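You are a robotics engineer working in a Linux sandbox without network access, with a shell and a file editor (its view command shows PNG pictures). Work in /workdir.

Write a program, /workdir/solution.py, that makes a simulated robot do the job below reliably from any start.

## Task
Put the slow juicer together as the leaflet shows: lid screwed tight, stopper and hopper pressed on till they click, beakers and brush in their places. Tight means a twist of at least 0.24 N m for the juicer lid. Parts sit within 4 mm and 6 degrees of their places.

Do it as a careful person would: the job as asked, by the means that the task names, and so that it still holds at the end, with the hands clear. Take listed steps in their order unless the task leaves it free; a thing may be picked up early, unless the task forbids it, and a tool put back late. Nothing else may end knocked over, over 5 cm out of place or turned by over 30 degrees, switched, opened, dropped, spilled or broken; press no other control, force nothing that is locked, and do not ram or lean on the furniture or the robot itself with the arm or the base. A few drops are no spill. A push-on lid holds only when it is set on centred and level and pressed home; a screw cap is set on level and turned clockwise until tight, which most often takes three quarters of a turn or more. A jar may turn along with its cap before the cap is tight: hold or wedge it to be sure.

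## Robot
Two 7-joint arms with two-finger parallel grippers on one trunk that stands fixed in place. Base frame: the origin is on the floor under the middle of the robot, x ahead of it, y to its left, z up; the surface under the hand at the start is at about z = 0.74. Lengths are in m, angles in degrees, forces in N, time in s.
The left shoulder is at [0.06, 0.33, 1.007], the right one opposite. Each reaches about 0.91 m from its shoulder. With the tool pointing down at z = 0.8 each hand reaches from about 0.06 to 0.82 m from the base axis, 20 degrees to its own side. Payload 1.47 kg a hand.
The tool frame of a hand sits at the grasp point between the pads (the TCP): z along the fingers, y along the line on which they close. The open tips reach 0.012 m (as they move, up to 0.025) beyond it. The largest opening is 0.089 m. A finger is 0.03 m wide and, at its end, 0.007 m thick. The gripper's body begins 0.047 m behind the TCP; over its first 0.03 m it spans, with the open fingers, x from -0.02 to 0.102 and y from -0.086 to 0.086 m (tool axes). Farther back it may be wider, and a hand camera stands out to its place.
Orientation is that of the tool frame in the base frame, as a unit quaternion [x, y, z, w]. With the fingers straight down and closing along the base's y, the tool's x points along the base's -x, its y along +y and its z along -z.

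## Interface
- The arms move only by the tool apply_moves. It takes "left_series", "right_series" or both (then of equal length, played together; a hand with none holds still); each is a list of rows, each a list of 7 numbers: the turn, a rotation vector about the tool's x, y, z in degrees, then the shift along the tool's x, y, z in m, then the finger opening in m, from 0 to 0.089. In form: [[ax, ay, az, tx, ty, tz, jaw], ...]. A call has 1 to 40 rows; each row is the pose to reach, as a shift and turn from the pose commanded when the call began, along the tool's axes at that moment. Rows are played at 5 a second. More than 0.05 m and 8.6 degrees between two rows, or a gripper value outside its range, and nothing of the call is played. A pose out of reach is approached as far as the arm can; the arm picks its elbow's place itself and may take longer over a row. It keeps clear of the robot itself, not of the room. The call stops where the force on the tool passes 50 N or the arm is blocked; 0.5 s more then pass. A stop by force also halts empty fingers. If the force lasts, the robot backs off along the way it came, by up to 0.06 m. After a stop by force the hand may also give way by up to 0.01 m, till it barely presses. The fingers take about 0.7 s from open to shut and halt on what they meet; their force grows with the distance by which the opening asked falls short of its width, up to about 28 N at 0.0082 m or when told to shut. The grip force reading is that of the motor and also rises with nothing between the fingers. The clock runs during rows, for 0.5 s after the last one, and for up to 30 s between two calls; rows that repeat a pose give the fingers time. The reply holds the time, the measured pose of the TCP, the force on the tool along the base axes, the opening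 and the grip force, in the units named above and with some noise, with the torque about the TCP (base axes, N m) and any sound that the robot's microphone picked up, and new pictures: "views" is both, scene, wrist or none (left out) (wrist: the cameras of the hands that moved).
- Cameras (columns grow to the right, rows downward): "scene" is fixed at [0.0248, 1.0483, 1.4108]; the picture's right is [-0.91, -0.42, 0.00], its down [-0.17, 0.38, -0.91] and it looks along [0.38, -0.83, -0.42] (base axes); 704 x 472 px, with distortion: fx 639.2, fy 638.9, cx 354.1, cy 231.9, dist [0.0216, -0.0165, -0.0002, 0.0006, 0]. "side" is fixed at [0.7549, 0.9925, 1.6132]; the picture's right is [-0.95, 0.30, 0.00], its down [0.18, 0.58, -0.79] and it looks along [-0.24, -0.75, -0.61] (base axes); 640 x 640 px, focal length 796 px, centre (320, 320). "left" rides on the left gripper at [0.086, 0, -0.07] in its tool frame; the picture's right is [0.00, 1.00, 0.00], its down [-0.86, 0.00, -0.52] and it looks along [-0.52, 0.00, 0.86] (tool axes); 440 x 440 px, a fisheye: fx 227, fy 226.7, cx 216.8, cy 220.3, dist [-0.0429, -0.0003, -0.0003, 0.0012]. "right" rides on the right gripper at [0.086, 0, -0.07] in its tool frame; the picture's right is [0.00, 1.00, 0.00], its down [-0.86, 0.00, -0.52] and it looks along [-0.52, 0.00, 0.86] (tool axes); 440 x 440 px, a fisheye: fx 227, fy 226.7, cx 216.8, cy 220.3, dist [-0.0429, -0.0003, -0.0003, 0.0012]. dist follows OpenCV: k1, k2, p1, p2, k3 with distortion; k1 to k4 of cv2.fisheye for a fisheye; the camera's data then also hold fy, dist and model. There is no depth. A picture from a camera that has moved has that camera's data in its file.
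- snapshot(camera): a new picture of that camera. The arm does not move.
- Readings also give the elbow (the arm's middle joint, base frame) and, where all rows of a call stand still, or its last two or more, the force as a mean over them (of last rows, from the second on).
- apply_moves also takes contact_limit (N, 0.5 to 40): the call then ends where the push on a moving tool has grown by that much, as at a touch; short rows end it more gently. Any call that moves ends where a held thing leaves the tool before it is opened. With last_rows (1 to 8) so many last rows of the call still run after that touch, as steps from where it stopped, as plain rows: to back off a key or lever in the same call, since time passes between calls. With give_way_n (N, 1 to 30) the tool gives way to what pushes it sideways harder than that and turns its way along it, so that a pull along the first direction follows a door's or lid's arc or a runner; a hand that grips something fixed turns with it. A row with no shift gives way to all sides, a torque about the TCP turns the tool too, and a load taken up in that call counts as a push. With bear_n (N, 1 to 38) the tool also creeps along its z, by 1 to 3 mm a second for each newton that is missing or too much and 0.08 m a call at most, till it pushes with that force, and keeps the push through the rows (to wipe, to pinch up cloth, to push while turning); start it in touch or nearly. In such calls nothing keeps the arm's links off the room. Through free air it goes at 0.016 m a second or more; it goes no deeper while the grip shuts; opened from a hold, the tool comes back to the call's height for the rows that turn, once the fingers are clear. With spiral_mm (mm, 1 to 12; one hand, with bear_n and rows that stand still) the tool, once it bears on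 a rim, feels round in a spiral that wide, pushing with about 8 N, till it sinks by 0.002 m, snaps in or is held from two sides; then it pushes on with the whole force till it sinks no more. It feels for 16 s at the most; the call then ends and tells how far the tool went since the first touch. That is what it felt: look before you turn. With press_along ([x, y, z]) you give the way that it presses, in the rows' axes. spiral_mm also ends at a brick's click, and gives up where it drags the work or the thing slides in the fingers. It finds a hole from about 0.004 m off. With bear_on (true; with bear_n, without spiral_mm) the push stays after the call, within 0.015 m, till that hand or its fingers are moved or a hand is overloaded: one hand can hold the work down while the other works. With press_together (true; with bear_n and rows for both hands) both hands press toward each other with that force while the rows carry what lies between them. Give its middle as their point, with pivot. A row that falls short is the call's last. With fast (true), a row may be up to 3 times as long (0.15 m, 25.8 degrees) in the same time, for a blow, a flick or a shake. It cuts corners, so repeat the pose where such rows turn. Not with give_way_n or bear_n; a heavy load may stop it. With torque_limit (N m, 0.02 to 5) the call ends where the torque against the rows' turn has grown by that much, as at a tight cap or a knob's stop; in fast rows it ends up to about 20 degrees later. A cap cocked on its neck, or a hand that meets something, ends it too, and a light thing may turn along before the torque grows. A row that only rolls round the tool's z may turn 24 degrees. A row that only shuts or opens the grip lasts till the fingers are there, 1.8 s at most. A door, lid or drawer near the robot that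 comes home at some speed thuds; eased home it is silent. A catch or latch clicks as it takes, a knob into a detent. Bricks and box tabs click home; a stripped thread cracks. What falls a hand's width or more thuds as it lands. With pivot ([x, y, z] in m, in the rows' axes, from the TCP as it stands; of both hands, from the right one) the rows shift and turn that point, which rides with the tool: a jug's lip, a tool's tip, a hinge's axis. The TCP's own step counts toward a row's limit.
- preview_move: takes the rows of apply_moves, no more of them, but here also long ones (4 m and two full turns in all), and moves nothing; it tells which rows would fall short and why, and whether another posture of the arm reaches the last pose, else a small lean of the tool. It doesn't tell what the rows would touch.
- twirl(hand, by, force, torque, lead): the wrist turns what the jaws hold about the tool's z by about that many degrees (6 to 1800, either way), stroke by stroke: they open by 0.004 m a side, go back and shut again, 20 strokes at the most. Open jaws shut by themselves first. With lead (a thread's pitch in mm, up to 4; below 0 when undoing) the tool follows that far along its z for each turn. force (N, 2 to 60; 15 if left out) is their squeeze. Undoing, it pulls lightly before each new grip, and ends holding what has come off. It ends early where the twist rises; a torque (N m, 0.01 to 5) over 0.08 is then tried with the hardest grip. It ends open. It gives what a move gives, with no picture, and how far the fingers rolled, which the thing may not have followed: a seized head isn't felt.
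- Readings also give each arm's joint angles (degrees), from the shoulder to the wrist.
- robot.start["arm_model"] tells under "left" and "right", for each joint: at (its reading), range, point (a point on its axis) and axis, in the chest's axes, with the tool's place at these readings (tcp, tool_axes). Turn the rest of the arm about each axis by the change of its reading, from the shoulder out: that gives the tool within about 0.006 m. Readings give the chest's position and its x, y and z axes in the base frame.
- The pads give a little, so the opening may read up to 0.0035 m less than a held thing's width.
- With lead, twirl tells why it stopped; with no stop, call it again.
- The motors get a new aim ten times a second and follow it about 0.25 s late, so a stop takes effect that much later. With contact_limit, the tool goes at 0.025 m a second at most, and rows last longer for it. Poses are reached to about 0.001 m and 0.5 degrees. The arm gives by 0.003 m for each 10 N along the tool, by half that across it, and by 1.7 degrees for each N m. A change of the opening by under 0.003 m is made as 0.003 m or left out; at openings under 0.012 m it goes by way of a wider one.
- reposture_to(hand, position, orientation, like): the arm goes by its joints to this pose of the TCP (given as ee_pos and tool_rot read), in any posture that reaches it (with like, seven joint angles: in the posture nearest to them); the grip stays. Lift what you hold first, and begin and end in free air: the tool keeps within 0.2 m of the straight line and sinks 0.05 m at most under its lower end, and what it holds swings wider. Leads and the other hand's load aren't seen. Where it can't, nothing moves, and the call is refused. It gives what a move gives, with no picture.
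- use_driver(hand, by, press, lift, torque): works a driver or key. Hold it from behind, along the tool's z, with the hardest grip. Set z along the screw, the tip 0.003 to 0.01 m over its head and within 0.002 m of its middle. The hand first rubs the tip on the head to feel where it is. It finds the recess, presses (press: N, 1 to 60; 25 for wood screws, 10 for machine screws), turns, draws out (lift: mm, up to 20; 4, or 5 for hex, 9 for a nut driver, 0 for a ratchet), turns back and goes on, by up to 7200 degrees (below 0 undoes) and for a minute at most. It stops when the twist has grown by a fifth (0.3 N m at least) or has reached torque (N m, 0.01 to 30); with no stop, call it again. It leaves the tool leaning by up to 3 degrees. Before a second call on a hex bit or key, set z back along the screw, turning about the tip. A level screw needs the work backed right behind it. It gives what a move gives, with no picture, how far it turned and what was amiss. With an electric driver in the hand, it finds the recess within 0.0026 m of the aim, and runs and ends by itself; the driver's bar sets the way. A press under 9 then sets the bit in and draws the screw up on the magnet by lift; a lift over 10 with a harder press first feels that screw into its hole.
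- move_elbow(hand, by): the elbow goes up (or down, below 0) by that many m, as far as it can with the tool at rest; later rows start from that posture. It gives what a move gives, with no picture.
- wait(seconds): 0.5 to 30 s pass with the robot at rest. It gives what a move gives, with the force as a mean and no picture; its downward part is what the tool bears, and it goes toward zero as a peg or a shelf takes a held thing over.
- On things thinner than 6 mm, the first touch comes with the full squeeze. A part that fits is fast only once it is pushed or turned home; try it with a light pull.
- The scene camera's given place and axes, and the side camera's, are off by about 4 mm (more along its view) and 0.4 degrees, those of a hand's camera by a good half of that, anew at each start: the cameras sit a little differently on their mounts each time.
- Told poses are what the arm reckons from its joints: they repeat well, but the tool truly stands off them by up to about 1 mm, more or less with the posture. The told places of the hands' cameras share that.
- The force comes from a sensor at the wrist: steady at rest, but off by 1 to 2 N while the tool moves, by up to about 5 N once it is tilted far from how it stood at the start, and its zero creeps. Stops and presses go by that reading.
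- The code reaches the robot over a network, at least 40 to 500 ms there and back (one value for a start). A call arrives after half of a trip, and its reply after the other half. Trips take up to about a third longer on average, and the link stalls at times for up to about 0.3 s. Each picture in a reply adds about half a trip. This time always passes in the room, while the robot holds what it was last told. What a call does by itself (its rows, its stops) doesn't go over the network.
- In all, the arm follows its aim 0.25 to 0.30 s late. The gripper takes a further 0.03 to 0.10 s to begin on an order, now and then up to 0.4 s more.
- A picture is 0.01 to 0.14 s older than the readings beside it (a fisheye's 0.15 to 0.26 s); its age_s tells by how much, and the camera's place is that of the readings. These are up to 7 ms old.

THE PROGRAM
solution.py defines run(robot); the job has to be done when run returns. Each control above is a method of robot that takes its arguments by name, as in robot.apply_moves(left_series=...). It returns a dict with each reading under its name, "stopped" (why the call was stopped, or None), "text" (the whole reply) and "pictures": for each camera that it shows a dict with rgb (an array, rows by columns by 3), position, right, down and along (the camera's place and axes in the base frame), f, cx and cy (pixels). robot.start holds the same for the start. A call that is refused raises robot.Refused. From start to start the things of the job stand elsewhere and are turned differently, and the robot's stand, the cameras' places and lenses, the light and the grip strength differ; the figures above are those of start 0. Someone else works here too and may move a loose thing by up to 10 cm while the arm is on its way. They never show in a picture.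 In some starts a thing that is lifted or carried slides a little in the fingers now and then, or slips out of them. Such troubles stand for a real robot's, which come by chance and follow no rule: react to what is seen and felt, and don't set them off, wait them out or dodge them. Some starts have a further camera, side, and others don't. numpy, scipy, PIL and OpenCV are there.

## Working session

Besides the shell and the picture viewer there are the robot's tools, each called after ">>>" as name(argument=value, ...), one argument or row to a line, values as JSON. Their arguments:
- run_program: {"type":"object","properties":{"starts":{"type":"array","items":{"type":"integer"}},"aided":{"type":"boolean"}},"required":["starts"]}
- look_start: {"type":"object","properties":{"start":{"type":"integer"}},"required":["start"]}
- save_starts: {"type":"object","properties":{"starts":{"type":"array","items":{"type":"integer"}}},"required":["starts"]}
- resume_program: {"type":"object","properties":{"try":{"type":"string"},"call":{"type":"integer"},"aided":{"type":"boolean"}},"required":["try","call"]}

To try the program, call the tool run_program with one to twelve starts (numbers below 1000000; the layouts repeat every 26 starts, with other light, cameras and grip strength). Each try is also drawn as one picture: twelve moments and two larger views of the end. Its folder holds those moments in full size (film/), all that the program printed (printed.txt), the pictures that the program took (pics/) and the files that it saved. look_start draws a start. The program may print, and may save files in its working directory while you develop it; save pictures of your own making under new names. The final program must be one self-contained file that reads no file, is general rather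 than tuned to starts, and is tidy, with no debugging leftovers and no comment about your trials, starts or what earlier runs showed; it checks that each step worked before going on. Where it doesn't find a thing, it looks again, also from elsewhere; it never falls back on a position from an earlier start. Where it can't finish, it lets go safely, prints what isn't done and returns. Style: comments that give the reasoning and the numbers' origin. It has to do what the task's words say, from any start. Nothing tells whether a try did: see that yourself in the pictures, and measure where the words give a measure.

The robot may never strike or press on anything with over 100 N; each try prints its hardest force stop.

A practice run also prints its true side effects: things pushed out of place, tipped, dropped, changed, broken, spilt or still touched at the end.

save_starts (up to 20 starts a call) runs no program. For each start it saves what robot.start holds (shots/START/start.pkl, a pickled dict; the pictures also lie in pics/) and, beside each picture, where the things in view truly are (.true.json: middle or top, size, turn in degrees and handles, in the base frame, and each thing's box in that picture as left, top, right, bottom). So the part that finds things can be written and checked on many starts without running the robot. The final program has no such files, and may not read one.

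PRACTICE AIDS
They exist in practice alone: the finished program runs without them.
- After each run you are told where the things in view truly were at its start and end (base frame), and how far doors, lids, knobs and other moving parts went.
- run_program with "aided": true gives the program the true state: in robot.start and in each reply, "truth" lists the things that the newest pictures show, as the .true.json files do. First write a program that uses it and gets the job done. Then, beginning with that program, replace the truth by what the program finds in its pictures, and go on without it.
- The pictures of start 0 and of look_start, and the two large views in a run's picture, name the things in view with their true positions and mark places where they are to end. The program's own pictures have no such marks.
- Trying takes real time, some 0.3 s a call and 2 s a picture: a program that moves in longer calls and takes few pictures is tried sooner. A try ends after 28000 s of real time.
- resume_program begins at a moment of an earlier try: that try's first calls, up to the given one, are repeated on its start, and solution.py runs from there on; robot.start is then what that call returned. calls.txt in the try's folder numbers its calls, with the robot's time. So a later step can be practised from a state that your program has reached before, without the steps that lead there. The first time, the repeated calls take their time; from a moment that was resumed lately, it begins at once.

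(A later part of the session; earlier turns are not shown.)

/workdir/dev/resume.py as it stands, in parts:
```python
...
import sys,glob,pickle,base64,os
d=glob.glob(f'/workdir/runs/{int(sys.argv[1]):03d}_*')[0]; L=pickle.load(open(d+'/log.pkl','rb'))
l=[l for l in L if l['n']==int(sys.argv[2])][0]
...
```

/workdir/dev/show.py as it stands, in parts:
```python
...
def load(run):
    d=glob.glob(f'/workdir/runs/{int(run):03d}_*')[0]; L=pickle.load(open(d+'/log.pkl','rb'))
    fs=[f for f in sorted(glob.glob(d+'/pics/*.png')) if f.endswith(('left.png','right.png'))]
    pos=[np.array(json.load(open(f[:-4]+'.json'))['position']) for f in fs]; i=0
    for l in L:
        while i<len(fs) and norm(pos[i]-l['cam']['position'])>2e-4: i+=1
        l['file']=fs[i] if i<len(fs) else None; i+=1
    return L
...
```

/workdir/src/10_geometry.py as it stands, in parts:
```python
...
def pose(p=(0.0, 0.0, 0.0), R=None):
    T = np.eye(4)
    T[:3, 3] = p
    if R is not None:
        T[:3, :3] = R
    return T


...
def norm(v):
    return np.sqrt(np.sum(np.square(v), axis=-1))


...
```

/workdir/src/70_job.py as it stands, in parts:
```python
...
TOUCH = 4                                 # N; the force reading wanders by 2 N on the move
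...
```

```bash
cd /workdir && cat > dev/pr.sh <<'EOF'
#!/bin/sh
# pr.sh RUN START : compact print-out
sed -e 's/ q=\[[^]]*\]//; s/_series//; s/: the force on the tool changed by as much as was asked.*/ TOUCH/; s/; the commanded pose[^]]*//; s/  */ /g; s/contact_limit/cl/; s/'"'"'\(left\|right\)'"'"': //' /workdir/runs/$(printf %03d $1)_start${2:-*}/printed.txt | sed "s/'size': [^]]*\], //g; s/'name': //g; s/, 'foot_top_z'[^}]*//g"
EOF
dev/pr.sh 18 1 | grep -v '^ #' | grep -v '^ search' | cut -c1-170 | head -90
```

```text
ROOM wall=-0.478 leaflet=[811.5 -28.3] -0.3
 survey base s=0.78 h=0.16 n=4696 c=[582.5 -21.8 814.5] yaw=-86.1 tilt=0.0 | err=[-0.5 0.2 -0.5] tyaw=-86.0 ttilt=0
 survey base s=0.78 h=0.16 n=4705 c=[582.5 -21.8 814.5] yaw=-86.1 tilt=0.0 | err=[-0.5 0.2 -0.5] tyaw=-86.0 ttilt=0
 survey juicing bowl s=0.67 h=0.54 n=1572 c=[594.4 265.7 771. ] yaw=-114.1 tilt=0.0 | err=[0.4 0.7 0. ] tyaw=-114.0 ttilt=0
 survey juicing bowl s=0.67 h=0.54 n=1566 c=[594.4 265.7 771. ] yaw=-114.1 tilt=0.0 | err=[0.4 0.7 0. ] tyaw=-114.0 ttilt=0
 survey juicer lid s=0.54 h=0.67 n=1146 c=[ 757.8 -362.4 787.5] yaw=-3.0 tilt=0.0 | err=[-0.2 0.6 0.5] tyaw=84.0 ttilt=0
 survey juicer lid s=0.54 h=0.67 n=1150 c=[ 757.9 -362.5 787.5] yaw=0.0 tilt=0.0 | err=[-0.1 0.5 0.5] tyaw=84.0 ttilt=0
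 survey wiper frame s=0.76 h=0.51 n=1637 c=[ 422.7 -206.4 770.5] yaw=5.1 tilt=0.0 | err=[-0.3 0.6 0.5] tyaw=-175.0 ttilt=0
 survey wiper frame s=0.76 h=0.51 n=1623 c=[ 422.7 -206.4 770.5] yaw=5.0 tilt=0.0 | err=[-0.3 0.6 0.5] tyaw=-175.0 ttilt=0
 survey pulp beaker s=0.74 h=0.46 n=595 c=[ 518.4 -389.8 775. ] yaw=3.0 tilt=0.0 | err=[0.4 0.2 0. ] tyaw=49.0 ttilt=0
 survey pulp beaker s=0.74 h=0.46 n=598 c=[ 518.4 -389.8 775. ] yaw=-3.0 tilt=0.0 | err=[0.4 0.2 0. ] tyaw=49.0 ttilt=0
 survey strainer cone s=0.71 h=0.46 n=988 c=[ 543.9 -282. 775.5] yaw=-6.0 tilt=0.0 | err=[-0.1 -0. 0.5] tyaw=-105.0 ttilt=0
 survey strainer cone s=0.71 h=0.45 n=987 c=[ 543.9 -282. 775.5] yaw=-9.0 tilt=0.0 | err=[-0.1 0. 0.5] tyaw=-105.0 ttilt=0
 survey juicer hopper s=0.56 h=0.32 n=517 c=[ 421.1 -209.4 761. ] yaw=0.0 tilt=0.0 | err=[-430.9 -462.4 0. ] tyaw=-97.0 ttilt=0
 survey juicer hopper s=0.54 h=0.31 n=459 c=[ 419.8 -207.3 761. ] yaw=6.0 tilt=0.0 | err=[-432.2 -460.3 0. ] tyaw=-97.0 ttilt=0
 survey auger s=0.49 h=0.54 n=599 c=[737.2 -66. 782. ] yaw=150.7 tilt=0.0 | err=[ 0.2 -0. 0. ] tyaw=125.0 ttilt=0
 survey auger s=0.53 h=0.54 n=594 c=[736.9 -65.3 782. ] yaw=98.7 tilt=0.0 | err=[-0.1 0.7 0. ] tyaw=125.0 ttilt=0
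 survey juice beaker s=0.73 h=0.54 n=715 c=[339.1 50.6 775. ] yaw=6.0 tilt=0.0 | err=[-0.9 0.6 0. ] tyaw=-180.0 ttilt=0
 survey juice beaker s=0.73 h=0.54 n=715 c=[339.2 50.6 775. ] yaw=3.0 tilt=0.0 | err=[-0.8 0.6 0. ] tyaw=-180.0 ttilt=0
 survey food pusher s=0.66 h=0.45 n=400 c=[ 763.7 -228.7 788. ] yaw=-6.0 tilt=0.0 | err=[-0.3 0.3 0. ] tyaw=143.0 ttilt=0
 survey food pusher s=0.66 h=0.45 n=404 c=[ 763.7 -228.7 788. ] yaw=-3.0 tilt=0.0 | err=[-0.3 0.3 0. ] tyaw=143.0 ttilt=0
 survey foam sieve s=0.81 h=0.32 n=586 c=[438.9 155.2 753.5] yaw=-6.0 tilt=0.0 | err=[-0.1 1.2 0.5] tyaw=-87.0 ttilt=0
 survey foam sieve s=0.81 h=0.32 n=585 c=[438.9 155.2 753.5] yaw=-6.0 tilt=0.0 | err=[-0.1 1.2 0.5] tyaw=-87.0 ttilt=0
 survey cleaning brush s=0.73 h=0.53 n=619 c=[427.1 27.8 747.5] yaw=83.2 tilt=90.0 | err=[-0.9 0.8 -0.5] tyaw=3.0 ttilt=90
 survey cleaning brush s=0.72 h=0.52 n=616 c=[427.4 27.8 747. ] yaw=73.9 tilt=90.0 | err=[-0.6 0.8 -1. ] tyaw=3.0 ttilt=90
 survey spout stopper s=0.70 h=0.49 n=166 c=[ 634.7 -197.7 750.5] yaw=-6.0 tilt=0.0 | err=[-0.3 0.3 -0.5] tyaw=-42.0 ttilt=0
 survey spout stopper s=0.70 h=0.49 n=167 c=[ 634.7 -197.7 750.5] yaw=-3.0 tilt=0.0 | err=[-0.3 0.3 -0.5] tyaw=-42.0 ttilt=0
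PLAN juice beaker cost=0.5 right lean=0 0.7s
 confirm juice beaker s=0.91 h=0.44 n=194 c=[339.6 49.5 775. ] yaw=3.0 tilt=0.0 | err=[-0.4 -0.5 0. ] tyaw=-180.0 ttilt=0
 confirm foam sieve s=0.69 h=0.42 n=123 c=[439.1 154.6 753.5] yaw=-6.0 tilt=0.0 | err=[0.1 0.6 0.5] tyaw=-87.0 ttilt=0
 confirm cleaning brush s=0.59 h=0.37 n=111 c=[427.6 27.3 747. ] yaw=74.4 tilt=90.0 | err=[-0.4 0.3 -1. ] tyaw=3.0 ttilt=90
 lift juice beaker s=0.73 h=0.52 n=185 c=[339.7 49.5 775. ] yaw=3.0 tilt=0.0 | err=[-0.3 -0.5 0. ] tyaw=-180.0 ttilt=0
 see_held juice beaker s=0.85 h=0.07 n=184 UNSURE c=[574.8 75.1 813.9] yaw=-25.9 tilt=0.5 | err=[-0.2 0.1 0.9] tyaw=151.0 ttilt=0 d=1.6
 confirm base s=0.73 h=0.15 n=397 c=[582.5 -23.5 814.5] yaw=-85.8 tilt=0.0 | err=[-0.5 -1.5 -0.5] tyaw=-86.0 ttilt=0
 sight_seated juice beaker s=0.90 h=0.19 n=218 c=[574.9 73.6 788.1] yaw=-25.8 tilt=0.4 | err=[-1.1 0.6 1.1] tyaw=151.0 ttilt=0 d=1.5
PLAN pulp beaker cost=0.7 right lean=0 0.4s
 confirm pulp beaker s=0.84 h=0.35 n=195 c=[ 518.1 -390.4 775. ] yaw=-3.0 tilt=0.0 | err=[ 0.1 -0.4 0. ] tyaw=49.0 ttilt=0
 confirm strainer cone s=0.74 h=0.45 n=302 c=[ 543.9 -282.1 775.5] yaw=-9.0 tilt=0.0 | err=[-0.1 -0.1 0.5] tyaw=-105.0 ttilt=0
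 lift pulp beaker s=0.77 h=0.56 n=180 c=[ 518.4 -391.4 775. ] yaw=-3.0 tilt=0.0 | err=[-0.6 -1.4 0. ] tyaw=48.0 ttilt=0
 see_held pulp beaker s=0.73 h=0.44 n=148 c=[ 589.1 -120.9 813.6] yaw=64.2 tilt=0.4 | err=[-0.9 0.1 0.6] tyaw=111.0 ttilt=1 d=1.1
 confirm base s=0.66 h=0.01 n=670 UNSURE c=[582.4 -22.2 814.5] yaw=-86.2 tilt=0.0 | err=[-0.6 -0.2 -0.5] tyaw=-86.0 ttilt=0
Setback: the base is not where it was
HUNT base c=[582.8 -22.2 814.5] yaw=-86.1 tilt=0.0 | err=[-0.2 -0.2 -0.5] tyaw=-86.0 ttilt=0 11s
 sight_seated juice beaker s=0.89 h=0.36 n=290 c=[576. 73.8 787.3] yaw=-89.1 tilt=0.3 | err=[-0. 0.8 0.3] tyaw=151.0 ttilt=0 d=0.5
HUNT juice beaker c=[576. 73.8 787. ] yaw=-89.1 tilt=0.0 | err=[-0. 0.8 0. ] tyaw=151.0 ttilt=0 6s
 see_held pulp beaker s=0.84 h=0.57 n=178 c=[339.9 -90.8 800.2] yaw=-15.0 tilt=0.3 | err=[-0.1 -0.8 1.2] tyaw=32.0 ttilt=1 d=0.8
PLAN pulp beaker cost=0.5 right lean=0 0.6s
 confirm pulp beaker s=0.83 h=0.35 n=194 c=[340.9 -90.5 775. ] yaw=-15.0 tilt=0.0 | err=[-0.1 -0.5 0. ] tyaw=31.0 ttilt=0
 confirm cleaning brush s=0.73 h=0.59 n=134 c=[427.1 27.3 747. ] yaw=74.0 tilt=90.0 | err=[-0.9 0.3 -1. ] tyaw=3.0 ttilt=90
 lift pulp beaker s=0.69 h=0.49 n=179 c=[340.2 -90.9 775. ] yaw=-15.0 tilt=0.0 | err=[-0.8 -0.9 0. ] tyaw=31.0 ttilt=0
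 see_held pulp beaker s=0.87 h=0.41 n=177 c=[ 589.6 -119.4 814. ] yaw=-86.1 tilt=0.1 | err=[-0.4 -0.4 1. ] tyaw=-40.0 ttilt=0 d=1.1
 confirm base s=0.57 h=0.09 n=331 UNSURE c=[582.1 -21.5 814.5] yaw=-86.4 tilt=0.0 | err=[-0.9 0.5 -0.5] tyaw=-86.0 ttilt=0
Setback: the base is not where it was
HUNT base c=[582. -21.6 814.5] yaw=-86.2 tilt=0.0 | err=[-1. 0.4 -0.5] tyaw=-86.0 ttilt=0 2s
 sight_seated juice beaker s=0.90 h=0.36 n=291 c=[576. 73.9 787.6] yaw=-89.2 tilt=0.4 | err=[0. 0.9 0.6] tyaw=151.0 ttilt=0 d=1.2
HUNT juice beaker c=[576. 73.9 787. ] yaw=-89.2 tilt=0.0 | err=[0. 0.9 0. ] tyaw=151.0 ttilt=0 6s
 see_held pulp beaker s=0.79 h=0.44 n=184 c=[339.9 -88.1 793.7] yaw=45.2 tilt=1.8 | err=[-0.1 -0.1 0.7] tyaw=90.0 ttilt=2 d=6.9
PLAN pulp beaker cost=0.7 right lean=0 0.6s
 confirm pulp beaker s=0.86 h=0.36 n=194 c=[339.6 -89.7 775. ] yaw=45.0 tilt=0.0 | err=[-0.4 -0.7 0. ] tyaw=90.0 ttilt=0
 confirm cleaning brush s=0.73 h=0.60 n=134 c=[426.9 27.3 747. ] yaw=73.9 tilt=90.0 | err=[-1.1 0.3 -1. ] tyaw=3.0 ttilt=90
 lift pulp beaker s=0.73 h=0.49 n=177 c=[339. -90.3 775. ] yaw=45.0 tilt=0.0 | err=[-1. -1.3 0. ] tyaw=90.0 ttilt=0
 see_held pulp beaker s=0.87 h=0.46 n=176 c=[ 589.3 -118.2 814.3] yaw=-26.0 tilt=0.6 | err=[-0.7 -0.2 0.3] tyaw=19.0 ttilt=0 d=1.6
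 confirm base s=0.60 h=0.09 n=329 UNSURE c=[581.9 -21.2 814.5] yaw=-86.4 tilt=0.0 | err=[-1.1 0.8 -0.5] tyaw=-86.0 ttilt=0
Setback: the base is not where it was
Setback: the pulp beaker slipped out of the fingers
Setback: the base is nowhere to be seen
Setback: the base is nowhere to be seen
Setback: the base is nowhere to be seen
Setback: the base is nowhere to be seen
Setback: the base is nowhere to be seen
Not done: juice beaker, pulp beaker, foam sieve, juicing bowl, spout stopper, wiper frame, strainer cone, auger, juicer lid, juicer hopper, food pusher, cleaning brush
cpu 127.374853527
 
```

```bash
cd /workdir && cat > dev/ev.sh <<'EOF'
#!/bin/sh
# ev.sh RUN START : events only
/workdir/dev/pr.sh $1 $2 | grep -v '^ search' | grep -E 'UNSURE|Setback|HUNT|REFUSED|ROOM|Not done|together|Trace|Error|heard|stopped|cpu|PLAN.*none' | sed 's/ yaw=[-0-9.]* / /; s/M=\[[^]]*\] //' | cut -c1-${3:-190}
EOF
chmod +x dev/ev.sh; for s in 2 4; do echo == $s; dev/ev.sh 18 $s | head -60; done
```

```text
== 2
ROOM wall=-0.480 leaflet=[820.6 -24.5] -3.1
HUNT spout stopper c=[495.9 259.3 749.8] tilt=84.0 | err=[ 1.9 2.3 -1.2] tyaw=-94.0 ttilt=0 5s
 sight_seated auger s=0.18 h=0.03 n=244 UNSURE c=[602.8 -27.6 859.3] tilt=27.7 | err=[-143.2 -61.6 77.3] tyaw=70.0 ttilt=0 d=42.2
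 sight_seated auger s=0.15 h=0.04 n=466 UNSURE c=[591.9 -36.1 859.5] tilt=33.2 | err=[-154.1 -70.1 77.5] tyaw=70.0 ttilt=0 d=40.1
HUNT auger c=[745.9 36.2 782. ] tilt=0.0 | err=[-0.1 2.2 0. ] tyaw=70.0 ttilt=0 16s
 confirm spout stopper s=0.27 h=0.42 n=46 UNSURE c=[492.4 257.5 749.8] tilt=84.0 | err=[-1.6 0.5 -1.2] tyaw=-94.0 ttilt=0
Setback: the spout stopper is not where it was
HUNT spout stopper c=[496.5 256.6 750.5] tilt=180.0 | err=[ 2.5 -0.4 -0.5] tyaw=-94.0 ttilt=0 1s
 confirm base s=0.71 h=0.01 n=418 UNSURE c=[587. -32.7 814.5] tilt=0.0 | err=[-3. -2.7 -0.5] tyaw=-90.0 ttilt=0
Setback: the base is not where it was
HUNT base c=[590.4 -31.3 814.5] tilt=0.0 | err=[ 0.4 -1.3 -0.5] tyaw=-90.0 ttilt=0 7s
 #106 t=215.2 apply l p=[591.7 68.2 815.5] F=[-0.1, -0.2, 0.2] w=58.1 {9, 'cl': 4} ["stopped in row 8 (left hand) TOUCH
 confirm base s=0.65 h=0.03 n=354 UNSURE c=[588.8 -30. 814.5] tilt=0.0 | err=[-1.2 -0. -0.5] tyaw=-90.0 ttilt=0
Setback: the base is not where it was
HUNT base c=[588. -32.2 814.5] tilt=0.0 | err=[-2. -2.2 -0.5] tyaw=-90.0 ttilt=0 11s
HUNT juice beaker c=[590. 67.1 784.5] tilt=2.9 | err=[ 0. 1.1 -2.5] tyaw=-152.0 ttilt=0 6s
REFUSED reposture_to it found no way there; nothing moved {'hand': 'right', 'position': [0.398, -0.07, 0.921], 'orientation': [0.792, 0.61, -0.0, 0.002], 'like': [133.998, 27.909, -103.055, 
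 #167 t=328.6 apply r p=[399.3 -69.2 809.2] F=[0.1, -0.3, 0.3] w=56.7 {19, 'cl': 4} ["stopped in row 12 (right hand) TOUCH
 confirm base s=0.78 h=0.04 n=295 UNSURE c=[591.9 -31.9 814.5] tilt=0.0 | err=[ 1.9 -1.9 -0.5] tyaw=-90.0 ttilt=0
Setback: the base is not where it was
HUNT base c=[588.4 -32.3 814.5] tilt=0.0 | err=[-1.6 -2.3 -0.5] tyaw=-90.0 ttilt=0 11s
 confirm base s=0.79 h=0.11 n=410 UNSURE c=[591.1 -30.7 814.5] tilt=0.0 | err=[ 1.1 -0.7 -0.5] tyaw=-90.0 ttilt=0
Setback: the base is not where it was
HUNT base c=[587.1 -26.8 814.5] tilt=0.0 | err=[-2.9 3.2 -0.5] tyaw=-90.0 ttilt=0 7s
 #240 t=469.9 apply r p=[401.1 189.2 805.1] F=[0.5, -0.2, 0.9] w=56.0 {17, 'cl': 4} ["stopped in row 14 (right hand) TOUCH
 lift juice beaker s=0.73 h=0.00 n=187 UNSURE c=[403. 186.9 775. ] tilt=0.0 | err=[ 1. -2.1 0. ] tyaw=-75.0 ttilt=0
Setback: the fingers missed the juice beaker
 #266 t=509.9 repos l p=[585.1 72.5 922.4] F=[0.3, 0.9, 0.3] w=0.0 {} ['heard: thud', 'stopped (left hand): the held thing left the tool]
Setback: the juice beaker slipped out of the fingers
HUNT juice beaker c=[673.2 48.4 769. ] tilt=90.0 | err=[ 12.2 -5.6 -11. ] tyaw=-110.0 ttilt=92 6s
PLAN juice beaker none 0.3s
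PLAN juice beaker none 0.5s
 confirm juice beaker s=0.55 h=0.00 n=186 UNSURE c=[660.6 55.8 769. ] tilt=90.0 | err=[ -0.4 1.8 -11. ] tyaw=-110.0 ttilt=92
Setback: the juice beaker is not where it was
 sight_seated juice beaker s=0.30 h=0.38 n=252 UNSURE c=[574.9 69.2 790.1] tilt=36.5 | err=[-86.1 15.2 10.1] tyaw=-110.0 ttilt=92 d=16.4
 sight_seated juice beaker s=0.18 h=0.18 n=442 UNSURE c=[589.8 69.5 772.4] tilt=15.1 | err=[-71.2 15.5 -7.6] tyaw=-110.0 ttilt=92 d=14.3
HUNT juice beaker c=[ 497. -238.7 769. ] tilt=90.0 | err=[-164. -292.7 -11. ] tyaw=-110.0 ttilt=92 25s
PLAN juice beaker none 0.2s
PLAN juice beaker none 0.4s
PLAN juice beaker none 0.1s
PLAN juice beaker none 0.1s
PLAN juice beaker none 0.1s
PLAN juice beaker none 0.1s
PLAN juice beaker none 0.1s
PLAN juice beaker none 0.1s
PLAN juice beaker none 0.1s
PLAN juice beaker none 0.1s
Setback: no hand can get at the juice beaker
Not done: juice beaker, pulp beaker, foam sieve, juicing bowl, spout stopper, wiper frame, strainer cone, auger, juicer lid, juicer hopper, food pusher, cleaning brush
cpu 150.587882916
== 4
ROOM wall=-0.484 leaflet=[823.9 -36.6] 0.3
 sight_seated auger s=0.31 h=0.01 n=318 UNSURE c=[641.4 24.5 890.6] tilt=21.5 | err=[129.4 172.5 108.6] tyaw=-178.0 ttilt=0 d=19.4
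HUNT auger c=[ 513.8 -149.5 782. ] tilt=0.0 | err=[ 1.8 -1.5 0. ] tyaw=-178.0 ttilt=0 3s
 confirm base s=0.68 h=0.01 n=440 UNSURE c=[643.5 28.3 814.5] tilt=0.0 | err=[ 0.5 0.3 -0.5] tyaw=9.0 ttilt=0
Setback: the base is not where it was
HUNT base c=[642.7 28.5 814.5] tilt=0.0 | err=[-0.3 0.5 -0.5] tyaw=9.0 ttilt=0 3s
 confirm base s=0.68 h=0.01 n=445 UNSURE c=[643.5 28.2 814.5] tilt=0.0 | err=[ 0.5 0.2 -0.5] tyaw=9.0 ttilt=0
Setback: the base is not where it was
HUNT base c=[643.1 28.4 814.5] tilt=0.0 | err=[ 0.1 0.4 -0.5] tyaw=9.0 ttilt=0 2s
 #80 t=196.9 apply l p=[359. -49. 803.2] F=[0.2, -0.2, 1.1] w=57.5 {19, 'cl': 4} ["stopped in row 16 (left hand) TOUCH
 confirm base s=0.72 h=0.01 n=440 UNSURE c=[643.6 28.3 814.5] tilt=0.0 | err=[ 0.6 0.3 -0.5] tyaw=9.0 ttilt=0
Setback: the base is not where it was
HUNT base c=[642.2 28.5 814.5] tilt=0.0 | err=[-0.8 0.5 -0.5] tyaw=9.0 ttilt=0 2s
 confirm base s=0.71 h=0.06 n=334 UNSURE c=[645.1 29.7 814.5] tilt=0.0 | err=[ 2.1 1.7 -0.5] tyaw=9.0 ttilt=0
Setback: the base is not where it was
HUNT base c=[642.9 28.1 814.5] tilt=0.0 | err=[-0.1 0.1 -0.5] tyaw=9.0 ttilt=0 2s
 #127 t=304.1 apply l p=[359.7 -49.7 803.4] F=[0.1, -0.3, 0.5] w=57.5 {19, 'cl': 4} ["stopped in row 15 (left hand) TOUCH
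 confirm base s=0.71 h=0.06 n=332 UNSURE c=[645.4 29.8 814.5] tilt=0.0 | err=[ 2.4 1.8 -0.5] tyaw=9.0 ttilt=0
Setback: the base is not where it was
HUNT base c=[642.6 28.5 814.5] tilt=0.0 | err=[-0.4 0.5 -0.5] tyaw=9.0 ttilt=0 3s
 confirm base s=0.72 h=0.01 n=417 UNSURE c=[643.7 28.4 814.5] tilt=0.0 | err=[ 0.7 0.4 -0.5] tyaw=9.0 ttilt=0
Setback: the base is not where it was
HUNT base c=[642.8 28.1 814.5] tilt=0.0 | err=[-0.2 0.1 -0.5] tyaw=9.0 ttilt=0 2s
 #173 t=406.2 apply l p=[360.3 -49.7 803.5] F=[-0.3, -0.4, 0.6] w=57.5 {19, 'cl': 4} ["stopped in row 16 (left hand) TOUCH
 #193 t=442.9 apply l p=[550.9 11.4 815.4] F=[-0.1, -0.3, 0.5] w=57.3 {9, 'cl': 4} ["stopped in row 9 (left hand) TOUCH
 #216 t=482.1 apply l p=[735.2 45.7 815.3] F=[-0.4, -0.2, 1.0] w=58.0 {9, 'cl': 4} ["stopped in row 9 (left hand) TOUCH
 #267 t=568.4 apply l p=[593.6 20.1 907.4] F=[0.3, -0.5, 0.3] w=4.8 {29, 'cl': 4} ["stopped in row 29 (left hand) TOUCH
 lift spout stopper s=0.45 h=0.08 n=39 UNSURE c=[521.5 309.1 750.5] tilt=0.0 | err=[ 1.5 -0.9 -0.5] tyaw=-10.0 ttilt=1
Setback: the fingers missed the spout stopper
 lift spout stopper s=0.45 h=0.03 n=41 UNSURE c=[521.7 308.5 750.5] tilt=0.0 | err=[ 0.7 -0.5 -0.5] tyaw=-10.0 ttilt=0
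Setback: the fingers missed the spout stopper
 lift spout stopper s=0.51 h=0.01 n=41 UNSURE c=[521.6 310.2 750.5] tilt=0.0 | err=[ 0.6 1.2 -0.5] tyaw=-10.0 ttilt=0
Setback: the fingers missed the spout stopper
 lift spout stopper s=0.39 h=0.05 n=44 UNSURE c=[521.2 309.4 750.5] tilt=0.0 | err=[ 0.2 0.4 -0.5] tyaw=-10.0 ttilt=0
Setback: the fingers missed the spout stopper
 lift spout stopper s=0.48 h=0.04 n=37 UNSURE c=[520.3 308.7 750.5] tilt=0.0 | err=[ 0.3 -0.3 -0.5] tyaw=-10.0 ttilt=0
Setback: the fingers missed the spout stopper
 lift spout stopper s=0.44 h=0.11 n=38 UNSURE c=[521. 308.5 750.5] tilt=0.0 | err=[ 1. 0.5 -0.5] tyaw=-10.0 ttilt=0
Setback: the fingers missed the spout stopper
 lift spout stopper s=0.34 h=0.05 n=44 UNSURE c=[518.4 307.7 750.5] tilt=0.0 | err=[-0.6 -0.3 -0.5] tyaw=-10.0 ttilt=0
Setback: the fingers missed the spout stopper
 lift spout stopper s=0.39 h=0.01 n=44 UNSURE c=[519.2 305.9 750.5] tilt=0.0 | err=[ 0.2 -1.1 -0.5] tyaw=-10.0 ttilt=0
Setback: the fingers missed the spout stopper
 lift spout stopper s=0.43 h=0.03 n=34 UNSURE c=[518.3 305.2 750.5] tilt=0.0 | err=[ 0.3 -0.8 -0.5] tyaw=-11.0 ttilt=0
Setback: the fingers missed the spout stopper
Not done: spout stopper, wiper frame, strainer cone, auger, juicer lid, juicer hopper, food pusher, cleaning brush
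cpu 77.155628432
```

```bash
cd /workdir && dev/ev.sh 18 3 | head -90
```

```text
ROOM wall=-0.480 leaflet=[820.9 -34.4] -0.5
 #46 t=114.7 apply l p=[593.1 76.2 815.4] F=[0.0, 0.2, 0.7] w=57.3 {9, 'cl': 4} ["stopped in row 9 (left hand) TOUCH
 confirm base s=0.62 h=0.08 n=344 UNSURE c=[594.5 -17.2 814.5] tilt=0.0 | err=[ 0.5 0.8 -0.5] tyaw=-90.0 ttilt=0
Setback: the base is not where it was
HUNT base c=[593.8 -19. 814.5] tilt=0.0 | err=[-0.2 -1. -0.5] tyaw=-90.0 ttilt=0 10s
HUNT juice beaker c=[593.4 76.7 787. ] tilt=0.0 | err=[-0.6 -0.3 0. ] tyaw=-140.0 ttilt=0 6s
 #104 t=238.9 repos r p=[ 441. -230.1 922.4] F=[-0.3, 0.0, 0.1] w=0.0 {} ['heard: thud', 'stopped (right hand): the held thing left the tool]
Setback: the pulp beaker slipped out of the fingers
HUNT pulp beaker c=[ 540.1 -229.2 769. ] tilt=90.0 | err=[ 1.1 -1.2 0. ] tyaw=-74.0 ttilt=90 2s
PLAN pulp beaker none 0.3s
PLAN pulp beaker none 0.5s
 #130 t=285.8 apply r p=[ 457.5 -227. 780.2] F=[-0.4, 0.3, 1.0] w=56.7 {19, 'cl': 4} ["stopped in row 16 (right hand) TOUCH
 #154 t=333.8 apply r p=[ 598.5 -121.8 816.3] F=[-0.6, -0.8, 0.1] w=57.7 {9, 'cl': 4} ["stopped in row 8 (right hand) TOUCH
 lift foam sieve s=0.71 h=0.06 n=197 UNSURE c=[425.5 199. 753.5] tilt=0.0 | err=[ 0.5 -1. -0.5] tyaw=-132.0 ttilt=0
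Setback: the fingers missed the foam sieve
 lift foam sieve s=0.72 h=0.03 n=197 UNSURE c=[426.3 198.4 753.5] tilt=0.0 | err=[ 0.3 -0.6 -0.5] tyaw=-132.0 ttilt=0
Setback: the fingers missed the foam sieve
 confirm base s=0.68 h=0.12 n=475 UNSURE c=[593.3 -18.9 814.5] tilt=0.0 | err=[-0.7 -0.9 -0.5] tyaw=-90.0 ttilt=0
Setback: the base is not where it was
Setback: the base is nowhere to be seen
Setback: the base is nowhere to be seen
Setback: the base is nowhere to be seen
HUNT base c=[438.6 -39.9 814.5] tilt=0.0 | err=[ 0.6 0.1 -0.5] tyaw=-82.0 ttilt=0 6s
HUNT juice beaker c=[422. 53.8 775. ] tilt=180.0 | err=[ -2. -3.2 -12. ] tyaw=-132.0 ttilt=0 6s
HUNT pulp beaker c=[ 442.4 -141.8 775. ] tilt=180.0 | err=[ -8.6 -7.8 -12. ] tyaw=0.0 ttilt=0 1s
HUNT foam sieve c=[776.3 531.2 764.8] tilt=64.0 | err=[354.3 474.2 -52.2] tyaw=-12.0 ttilt=0 66s
 #361 t=777.1 apply l p=[407.3 299.3 802.9] F=[-0.8, -0.6, 1.6] w=4.7 {19, 'cl': 4} ["stopped in row 16 (left hand) TOUCH
PLAN juice beaker none 0.3s
PLAN juice beaker none 0.4s
PLAN juice beaker none 0.1s
PLAN juice beaker none 0.2s
PLAN juice beaker none 0.3s
PLAN juice beaker none 0.3s
PLAN juice beaker none 0.1s
PLAN juice beaker none 0.1s
PLAN juice beaker none 0.1s
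PLAN juice beaker none 0.1s
Setback: no hand can get at the juice beaker
HUNT juice beaker c=[422.9 56.6 787. ] tilt=0.0 | err=[-1.1 -0.4 0. ] tyaw=-132.0 ttilt=0 6s
PLAN pulp beaker none 0.2s
PLAN pulp beaker none 0.4s
PLAN pulp beaker none 0.1s
PLAN pulp beaker none 0.3s
PLAN pulp beaker none 0.3s
PLAN pulp beaker none 0.3s
PLAN pulp beaker none 0.1s
PLAN pulp beaker none 0.1s
PLAN pulp beaker none 0.1s
PLAN pulp beaker none 0.2s
Setback: no hand can get at the pulp beaker
HUNT pulp beaker c=[ 451.9 -134.1 787. ] tilt=0.0 | err=[ 0.9 -0.1 0. ] tyaw=0.0 ttilt=0 2s
 confirm foam sieve s=0.19 h=0.57 n=153 UNSURE c=[798.1 524.9 764.8] tilt=64.0 | err=[376.1 467.9 -52.2] tyaw=-12.0 ttilt=0
Setback: the foam sieve is not where it was
HUNT foam sieve c=[555.2 485.9 753.5] tilt=180.0 | err=[133.2 428.9 -63.5] tyaw=-12.0 ttilt=0 13s
PLAN foam sieve none 0.2s
PLAN foam sieve none 0.3s
PLAN foam sieve none 0.1s
PLAN foam sieve none 0.1s
PLAN foam sieve none 0.1s
PLAN foam sieve none 0.1s
PLAN foam sieve none 0.1s
PLAN foam sieve none 0.1s
PLAN foam sieve none 0.1s
PLAN foam sieve none 0.1s
Setback: no hand can get at the foam sieve
HUNT foam sieve c=[555. 553.1 753.5] tilt=180.0 | err=[133. 496.1 -63.5] tyaw=-12.0 ttilt=0 5s
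PLAN foam sieve none 0.2s
PLAN foam sieve none 0.3s
PLAN foam sieve none 0.1s
PLAN foam sieve none 0.1s
PLAN foam sieve none 0.1s
PLAN foam sieve none 0.1s
PLAN foam sieve none 0.1s
PLAN foam sieve none 0.1s
PLAN foam sieve none 0.1s
PLAN foam sieve none 0.1s
Setback: no hand can get at the foam sieve
HUNT foam sieve c=[421.6 56.4 817.5] tilt=0.0 | err=[-0.4 -0.6 0.5] tyaw=-12.0 ttilt=0 64s
 #464 t=1042.4 apply r p=[446.9 -88.8 908.4] F=[-1.0, 0.0, -2.5] w=4.7 {29, 'cl': 4} ["stopped in row 29 (right hand) TOUCH
 lift spout stopper s=0.57 h=0.07 n=35 UNSURE c=[718.7 75.4 750.5] tilt=0.0 | err=[-1.3 0.4 -0.5] tyaw=-80.0 ttilt=0
Setback: the fingers missed the spout stopper
 lift spout stopper s=0.50 h=0.07 n=38 UNSURE c=[717.7 74.4 750.5] tilt=0.0 | err=[-1.3 -0.6 -0.5] tyaw=-79.0 ttilt=0
Setback: the fingers missed the spout stopper
 lift spout stopper s=0.50 h=0.07 n=37 UNSURE c=[716.3 73.4 750.5] tilt=0.0 | err=[-0.7 -0.6 -0.5] tyaw=-79.0 ttilt=0
Setback: the fingers missed the spout stopper
 lift spout stopper s=0.44 h=0.08 n=37 UNSURE c=[714.8 72.1 750.5] tilt=0.0 | err=[-1.2 -0.9 -0.5] tyaw=-79.0 ttilt=0
Setback: the fingers missed the spout stopper
 #546 t=1176.2 apply l p=[427.5 47.8 905.1] F=[0.5, -0.6, -0.8] w=20.5 {11, 'cl': 4} ["stopped in row 8 (left hand) TOUCH
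Setback: the spout stopper is not in its place
 #580 t=1229.8 apply r p=[424.2 47.1 907.1] F=[-1.3, 0.5, -0.8] w=20.8 {11, 'cl': 4} ["stopped in row 8 (right hand) TOUCH
```

```bash
cd /workdir && cat > dev/moved.py <<'EOF'
# moved.py RUN START : changes of true poses between looks, for parts not held
import sys,glob,pickle,numpy as np
d=glob.glob(f'/workdir/runs/{int(sys.argv[1]):03d}_start{sys.argv[2]}')[0]; L=pickle.load(open(d+'/log.pkl','rb'))
last={}
for i,l in enumerate(L):
    for t in l['truth'] or []:
        n=t['name']
        if n in('bee guard','feeder flower'): continue
        if n in last:
            j,u,h=last[n]; dd=np.linalg.norm(np.subtract(t['centre'],u['centre']))
            if (dd>0.004 or abs((t['yaw']-u['yaw']+180)%360-180)>8) and not any(m['held']==n for m in L[j:i+1]):
                print(f"looks {j}(#{L[j]['n']})->{i}(#{l['n']}) {n} {u['centre']} {u['yaw']} -> {t['centre']} {t['yaw']} tilt {t['tilt']} d={dd*1e3:.0f}")
        last[n]=(i,t,l['held'])
EOF
for s in 1 2 3 4; do echo == $s; python dev/moved.py 18 $s; done; dev/ev.sh 18 3 | tail -n +91 | head -50
```

```text
== 1
== 2
looks 62(#263)->63(#272) juice beaker [0.402, 0.189, 0.775] -75.0 -> [0.661, 0.054, 0.78] -110.0 tilt 92 d=292
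== 3
looks 24(#100)->25(#108) pulp beaker [0.301, -0.33, 1.019] -179.0 -> [0.539, -0.228, 0.769] -74.0 tilt 90 d=360
looks 53(#241)->54(#244) juicer base [0.594, -0.018, 0.815] -90.0 -> [0.448, -0.049, 0.815] -80.0 tilt 0 d=149
looks 53(#241)->54(#244) juice beaker [0.594, 0.077, 0.787] -140.0 -> [0.431, 0.046, 0.787] -130.0 tilt 0 d=166
looks 53(#241)->54(#244) pulp beaker [0.594, -0.115, 0.787] -8.0 -> [0.464, -0.143, 0.787] 1.0 tilt 0 d=133
looks 53(#241)->54(#244) foam sieve [0.594, 0.077, 0.817] -18.0 -> [0.43, 0.046, 0.817] -10.0 tilt 0 d=167
looks 53(#241)->54(#244) cleaning brush [0.426, -0.009, 0.748] 34.0 -> [0.347, -0.02, 0.748] 11.0 tilt 90 d=80
looks 54(#244)->55(#249) juicer base [0.448, -0.049, 0.815] -80.0 -> [0.438, -0.04, 0.815] -82.0 tilt 0 d=13
looks 54(#244)->55(#249) juice beaker [0.431, 0.046, 0.787] -130.0 -> [0.424, 0.057, 0.787] -132.0 tilt 0 d=13
looks 54(#244)->55(#249) pulp beaker [0.464, -0.143, 0.787] 1.0 -> [0.451, -0.134, 0.787] 0.0 tilt 0 d=16
looks 54(#244)->55(#249) foam sieve [0.43, 0.046, 0.817] -10.0 -> [0.422, 0.057, 0.817] -12.0 tilt 0 d=14
looks 157(#665)->158(#671) juicing bowl [0.449, -0.036, 0.876] -82.0 -> [0.45, -0.042, 0.886] -81.0 tilt 13 d=12
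looks 157(#665)->158(#671) wiper frame [0.439, -0.039, 0.888] 102.0 -> [0.443, -0.049, 0.904] 99.0 tilt 20 d=19
looks 157(#665)->158(#671) strainer cone [0.439, -0.04, 0.893] 96.0 -> [0.444, -0.05, 0.906] 87.0 tilt 21 d=17
looks 157(#665)->158(#671) spout stopper [0.429, 0.035, 0.878] -62.0 -> [0.43, 0.027, 0.904] -61.0 tilt 13 d=27
looks 158(#671)->159(#674) juicer base [0.438, -0.04, 0.816] -82.0 -> [0.442, -0.045, 0.818] -80.0 tilt 2 d=7
looks 158(#671)->159(#674) juice beaker [0.423, 0.056, 0.787] -132.0 -> [0.424, 0.051, 0.789] -130.0 tilt 2 d=5
looks 158(#671)->159(#674) pulp beaker [0.451, -0.134, 0.787] 0.0 -> [0.457, -0.139, 0.789] 1.0 tilt 2 d=8
looks 158(#671)->159(#674) foam sieve [0.421, 0.056, 0.817] -12.0 -> [0.423, 0.051, 0.82] -10.0 tilt 2 d=6
looks 158(#671)->159(#674) juicing bowl [0.45, -0.042, 0.886] -81.0 -> [0.457, -0.046, 0.888] -80.0 tilt 14 d=8
looks 158(#671)->159(#674) wiper frame [0.443, -0.049, 0.904] 99.0 -> [0.451, -0.053, 0.907] 99.0 tilt 20 d=9
looks 158(#671)->159(#674) strainer cone [0.444, -0.05, 0.906] 87.0 -> [0.452, -0.054, 0.909] 102.0 tilt 22 d=9
looks 158(#671)->159(#674) spout stopper [0.43, 0.027, 0.904] -61.0 -> [0.435, 0.021, 0.907] -60.0 tilt 14 d=8
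looks 159(#674)->160(#677) wiper frame [0.451, -0.053, 0.907] 99.0 -> [0.453, -0.046, 0.907] 101.0 tilt 25 d=7
looks 159(#674)->160(#677) strainer cone [0.452, -0.054, 0.909] 102.0 -> [0.455, -0.046, 0.91] 126.0 tilt 26 d=9
looks 159(#674)->160(#677) spout stopper [0.435, 0.021, 0.907] -60.0 -> [0.434, 0.026, 0.897] -60.0 tilt 18 d=11
looks 160(#677)->161(#680) juicer base [0.44, -0.046, 0.816] -80.0 -> [0.443, -0.041, 0.815] -9.0 tilt 0 d=6
looks 160(#677)->161(#680) juice beaker [0.422, 0.05, 0.787] -130.0 -> [0.347, -0.025, 0.787] -59.0 tilt 0 d=106
looks 160(#677)->161(#680) pulp beaker [0.456, -0.139, 0.787] 2.0 -> [0.537, -0.057, 0.787] 72.0 tilt 0 d=115
looks 160(#677)->161(#680) foam sieve [0.42, 0.05, 0.818] -10.0 -> [0.346, -0.027, 0.817] 61.0 tilt 0 d=107
looks 160(#677)->161(#680) juicing bowl [0.456, -0.043, 0.888] -80.0 -> [0.443, -0.025, 0.889] -7.0 tilt 20 d=22
looks 160(#677)->161(#680) wiper frame [0.453, -0.046, 0.907] 101.0 -> [0.442, -0.028, 0.909] 173.0 tilt 27 d=21
looks 160(#677)->161(#680) strainer cone [0.455, -0.046, 0.91] 126.0 -> [0.442, -0.025, 0.911] -141.0 tilt 28 d=25
looks 160(#677)->161(#680) cleaning brush [0.345, -0.02, 0.748] 14.0 -> [0.275, -0.099, 0.748] 64.0 tilt 89 d=106
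looks 160(#677)->161(#680) spout stopper [0.434, 0.026, 0.897] -60.0 -> [0.37, -0.025, 0.887] 0.0 tilt 20 d=82
looks 161(#680)->162(#683) juicing bowl [0.443, -0.025, 0.889] -7.0 -> [0.443, -0.031, 0.876] -8.0 tilt 0 d=14
looks 161(#680)->162(#683) wiper frame [0.442, -0.028, 0.909] 173.0 -> [0.444, -0.039, 0.888] 171.0 tilt 0 d=24
looks 161(#680)->162(#683) strainer cone [0.442, -0.025, 0.911] -141.0 -> [0.444, -0.04, 0.893] -137.0 tilt 0 d=24
looks 161(#680)->162(#683) spout stopper [0.37, -0.025, 0.887] 0.0 -> [0.37, -0.03, 0.878] -1.0 tilt 0 d=10
== 4
 #584 t=1235.9 apply r p=[424.7 49.2 898.8] F=[-1.4, 0.3, 0.4] w=20.5 {5, 'bear_n': 6, 'spiral_mm': 4} ['the right tool went since the first touch: [0.0005, 0.0015, -0.0077]', 'stopped in ro
 #595 t=1257.8 apply r p=[ 431.8 -107.9 923.8] F=[-2.3, -1.1, -0.9] w=0.0 {11, 'cl': 3} ["stopped in row 10 (right hand) TOUCH
 #598 t=1264.2 apply l p=[427.3 33.8 914.7] F=[0.2, -0.8, 0.0] w=0.0 {11, 'cl': 3} ["stopped in row 8 (left hand) TOUCH
 #600 t=1267.8 apply l p=[427.8 33.8 913.4] F=[-7.6, 4.6, 19.2] w=0.0 {5, 'bear_n': 20} ['heard: snap']
REFUSED reposture_to it found no way there; nothing moved {'hand': 'right', 'position': [0.433, -0.031, 1.125], 'orientation': [0.951, -0.311, 0.002, 0.001], 'like': [88.805, 1.864, -51.065,
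 confirm base s=0.73 h=0.04 n=265 UNSURE c=[439.5 -39.5 814.5] tilt=0.0 | err=[ 1.5 0.5 -0.5] tyaw=-82.0 ttilt=0
Setback: the base is not where it was
Setback: the base is nowhere to be seen
Setback: the left arm was held up on its way
 #694 t=1453.0 repos l p=[406.6 -51.5 930. ] F=[-0.7, -1.5, -0.3] w=88.7 {} ['stopped (left hand): the held thing left the tool]
Setback: the left arm was held up on its way
 #695 t=1456.1 repos l p=[ 299.5 329.9 1046.8] F=[0.7, -0.4, -0.7] w=88.7 {} ['heard: thud']
 #698 t=1465.9 apply r p=[415.4 147.4 868.7] F=[-3.6, 1.2, 0.0] w=21.7 {5, 'cl': 4} ["stopped in row 5 (right hand) TOUCH
Setback: the auger met something on its way down
Not done: juice beaker, pulp beaker, foam sieve, juicing bowl, spout stopper, wiper frame, strainer cone, auger, juicer lid, juicer hopper, food pusher, cleaning brush
cpu 322.510729584
```

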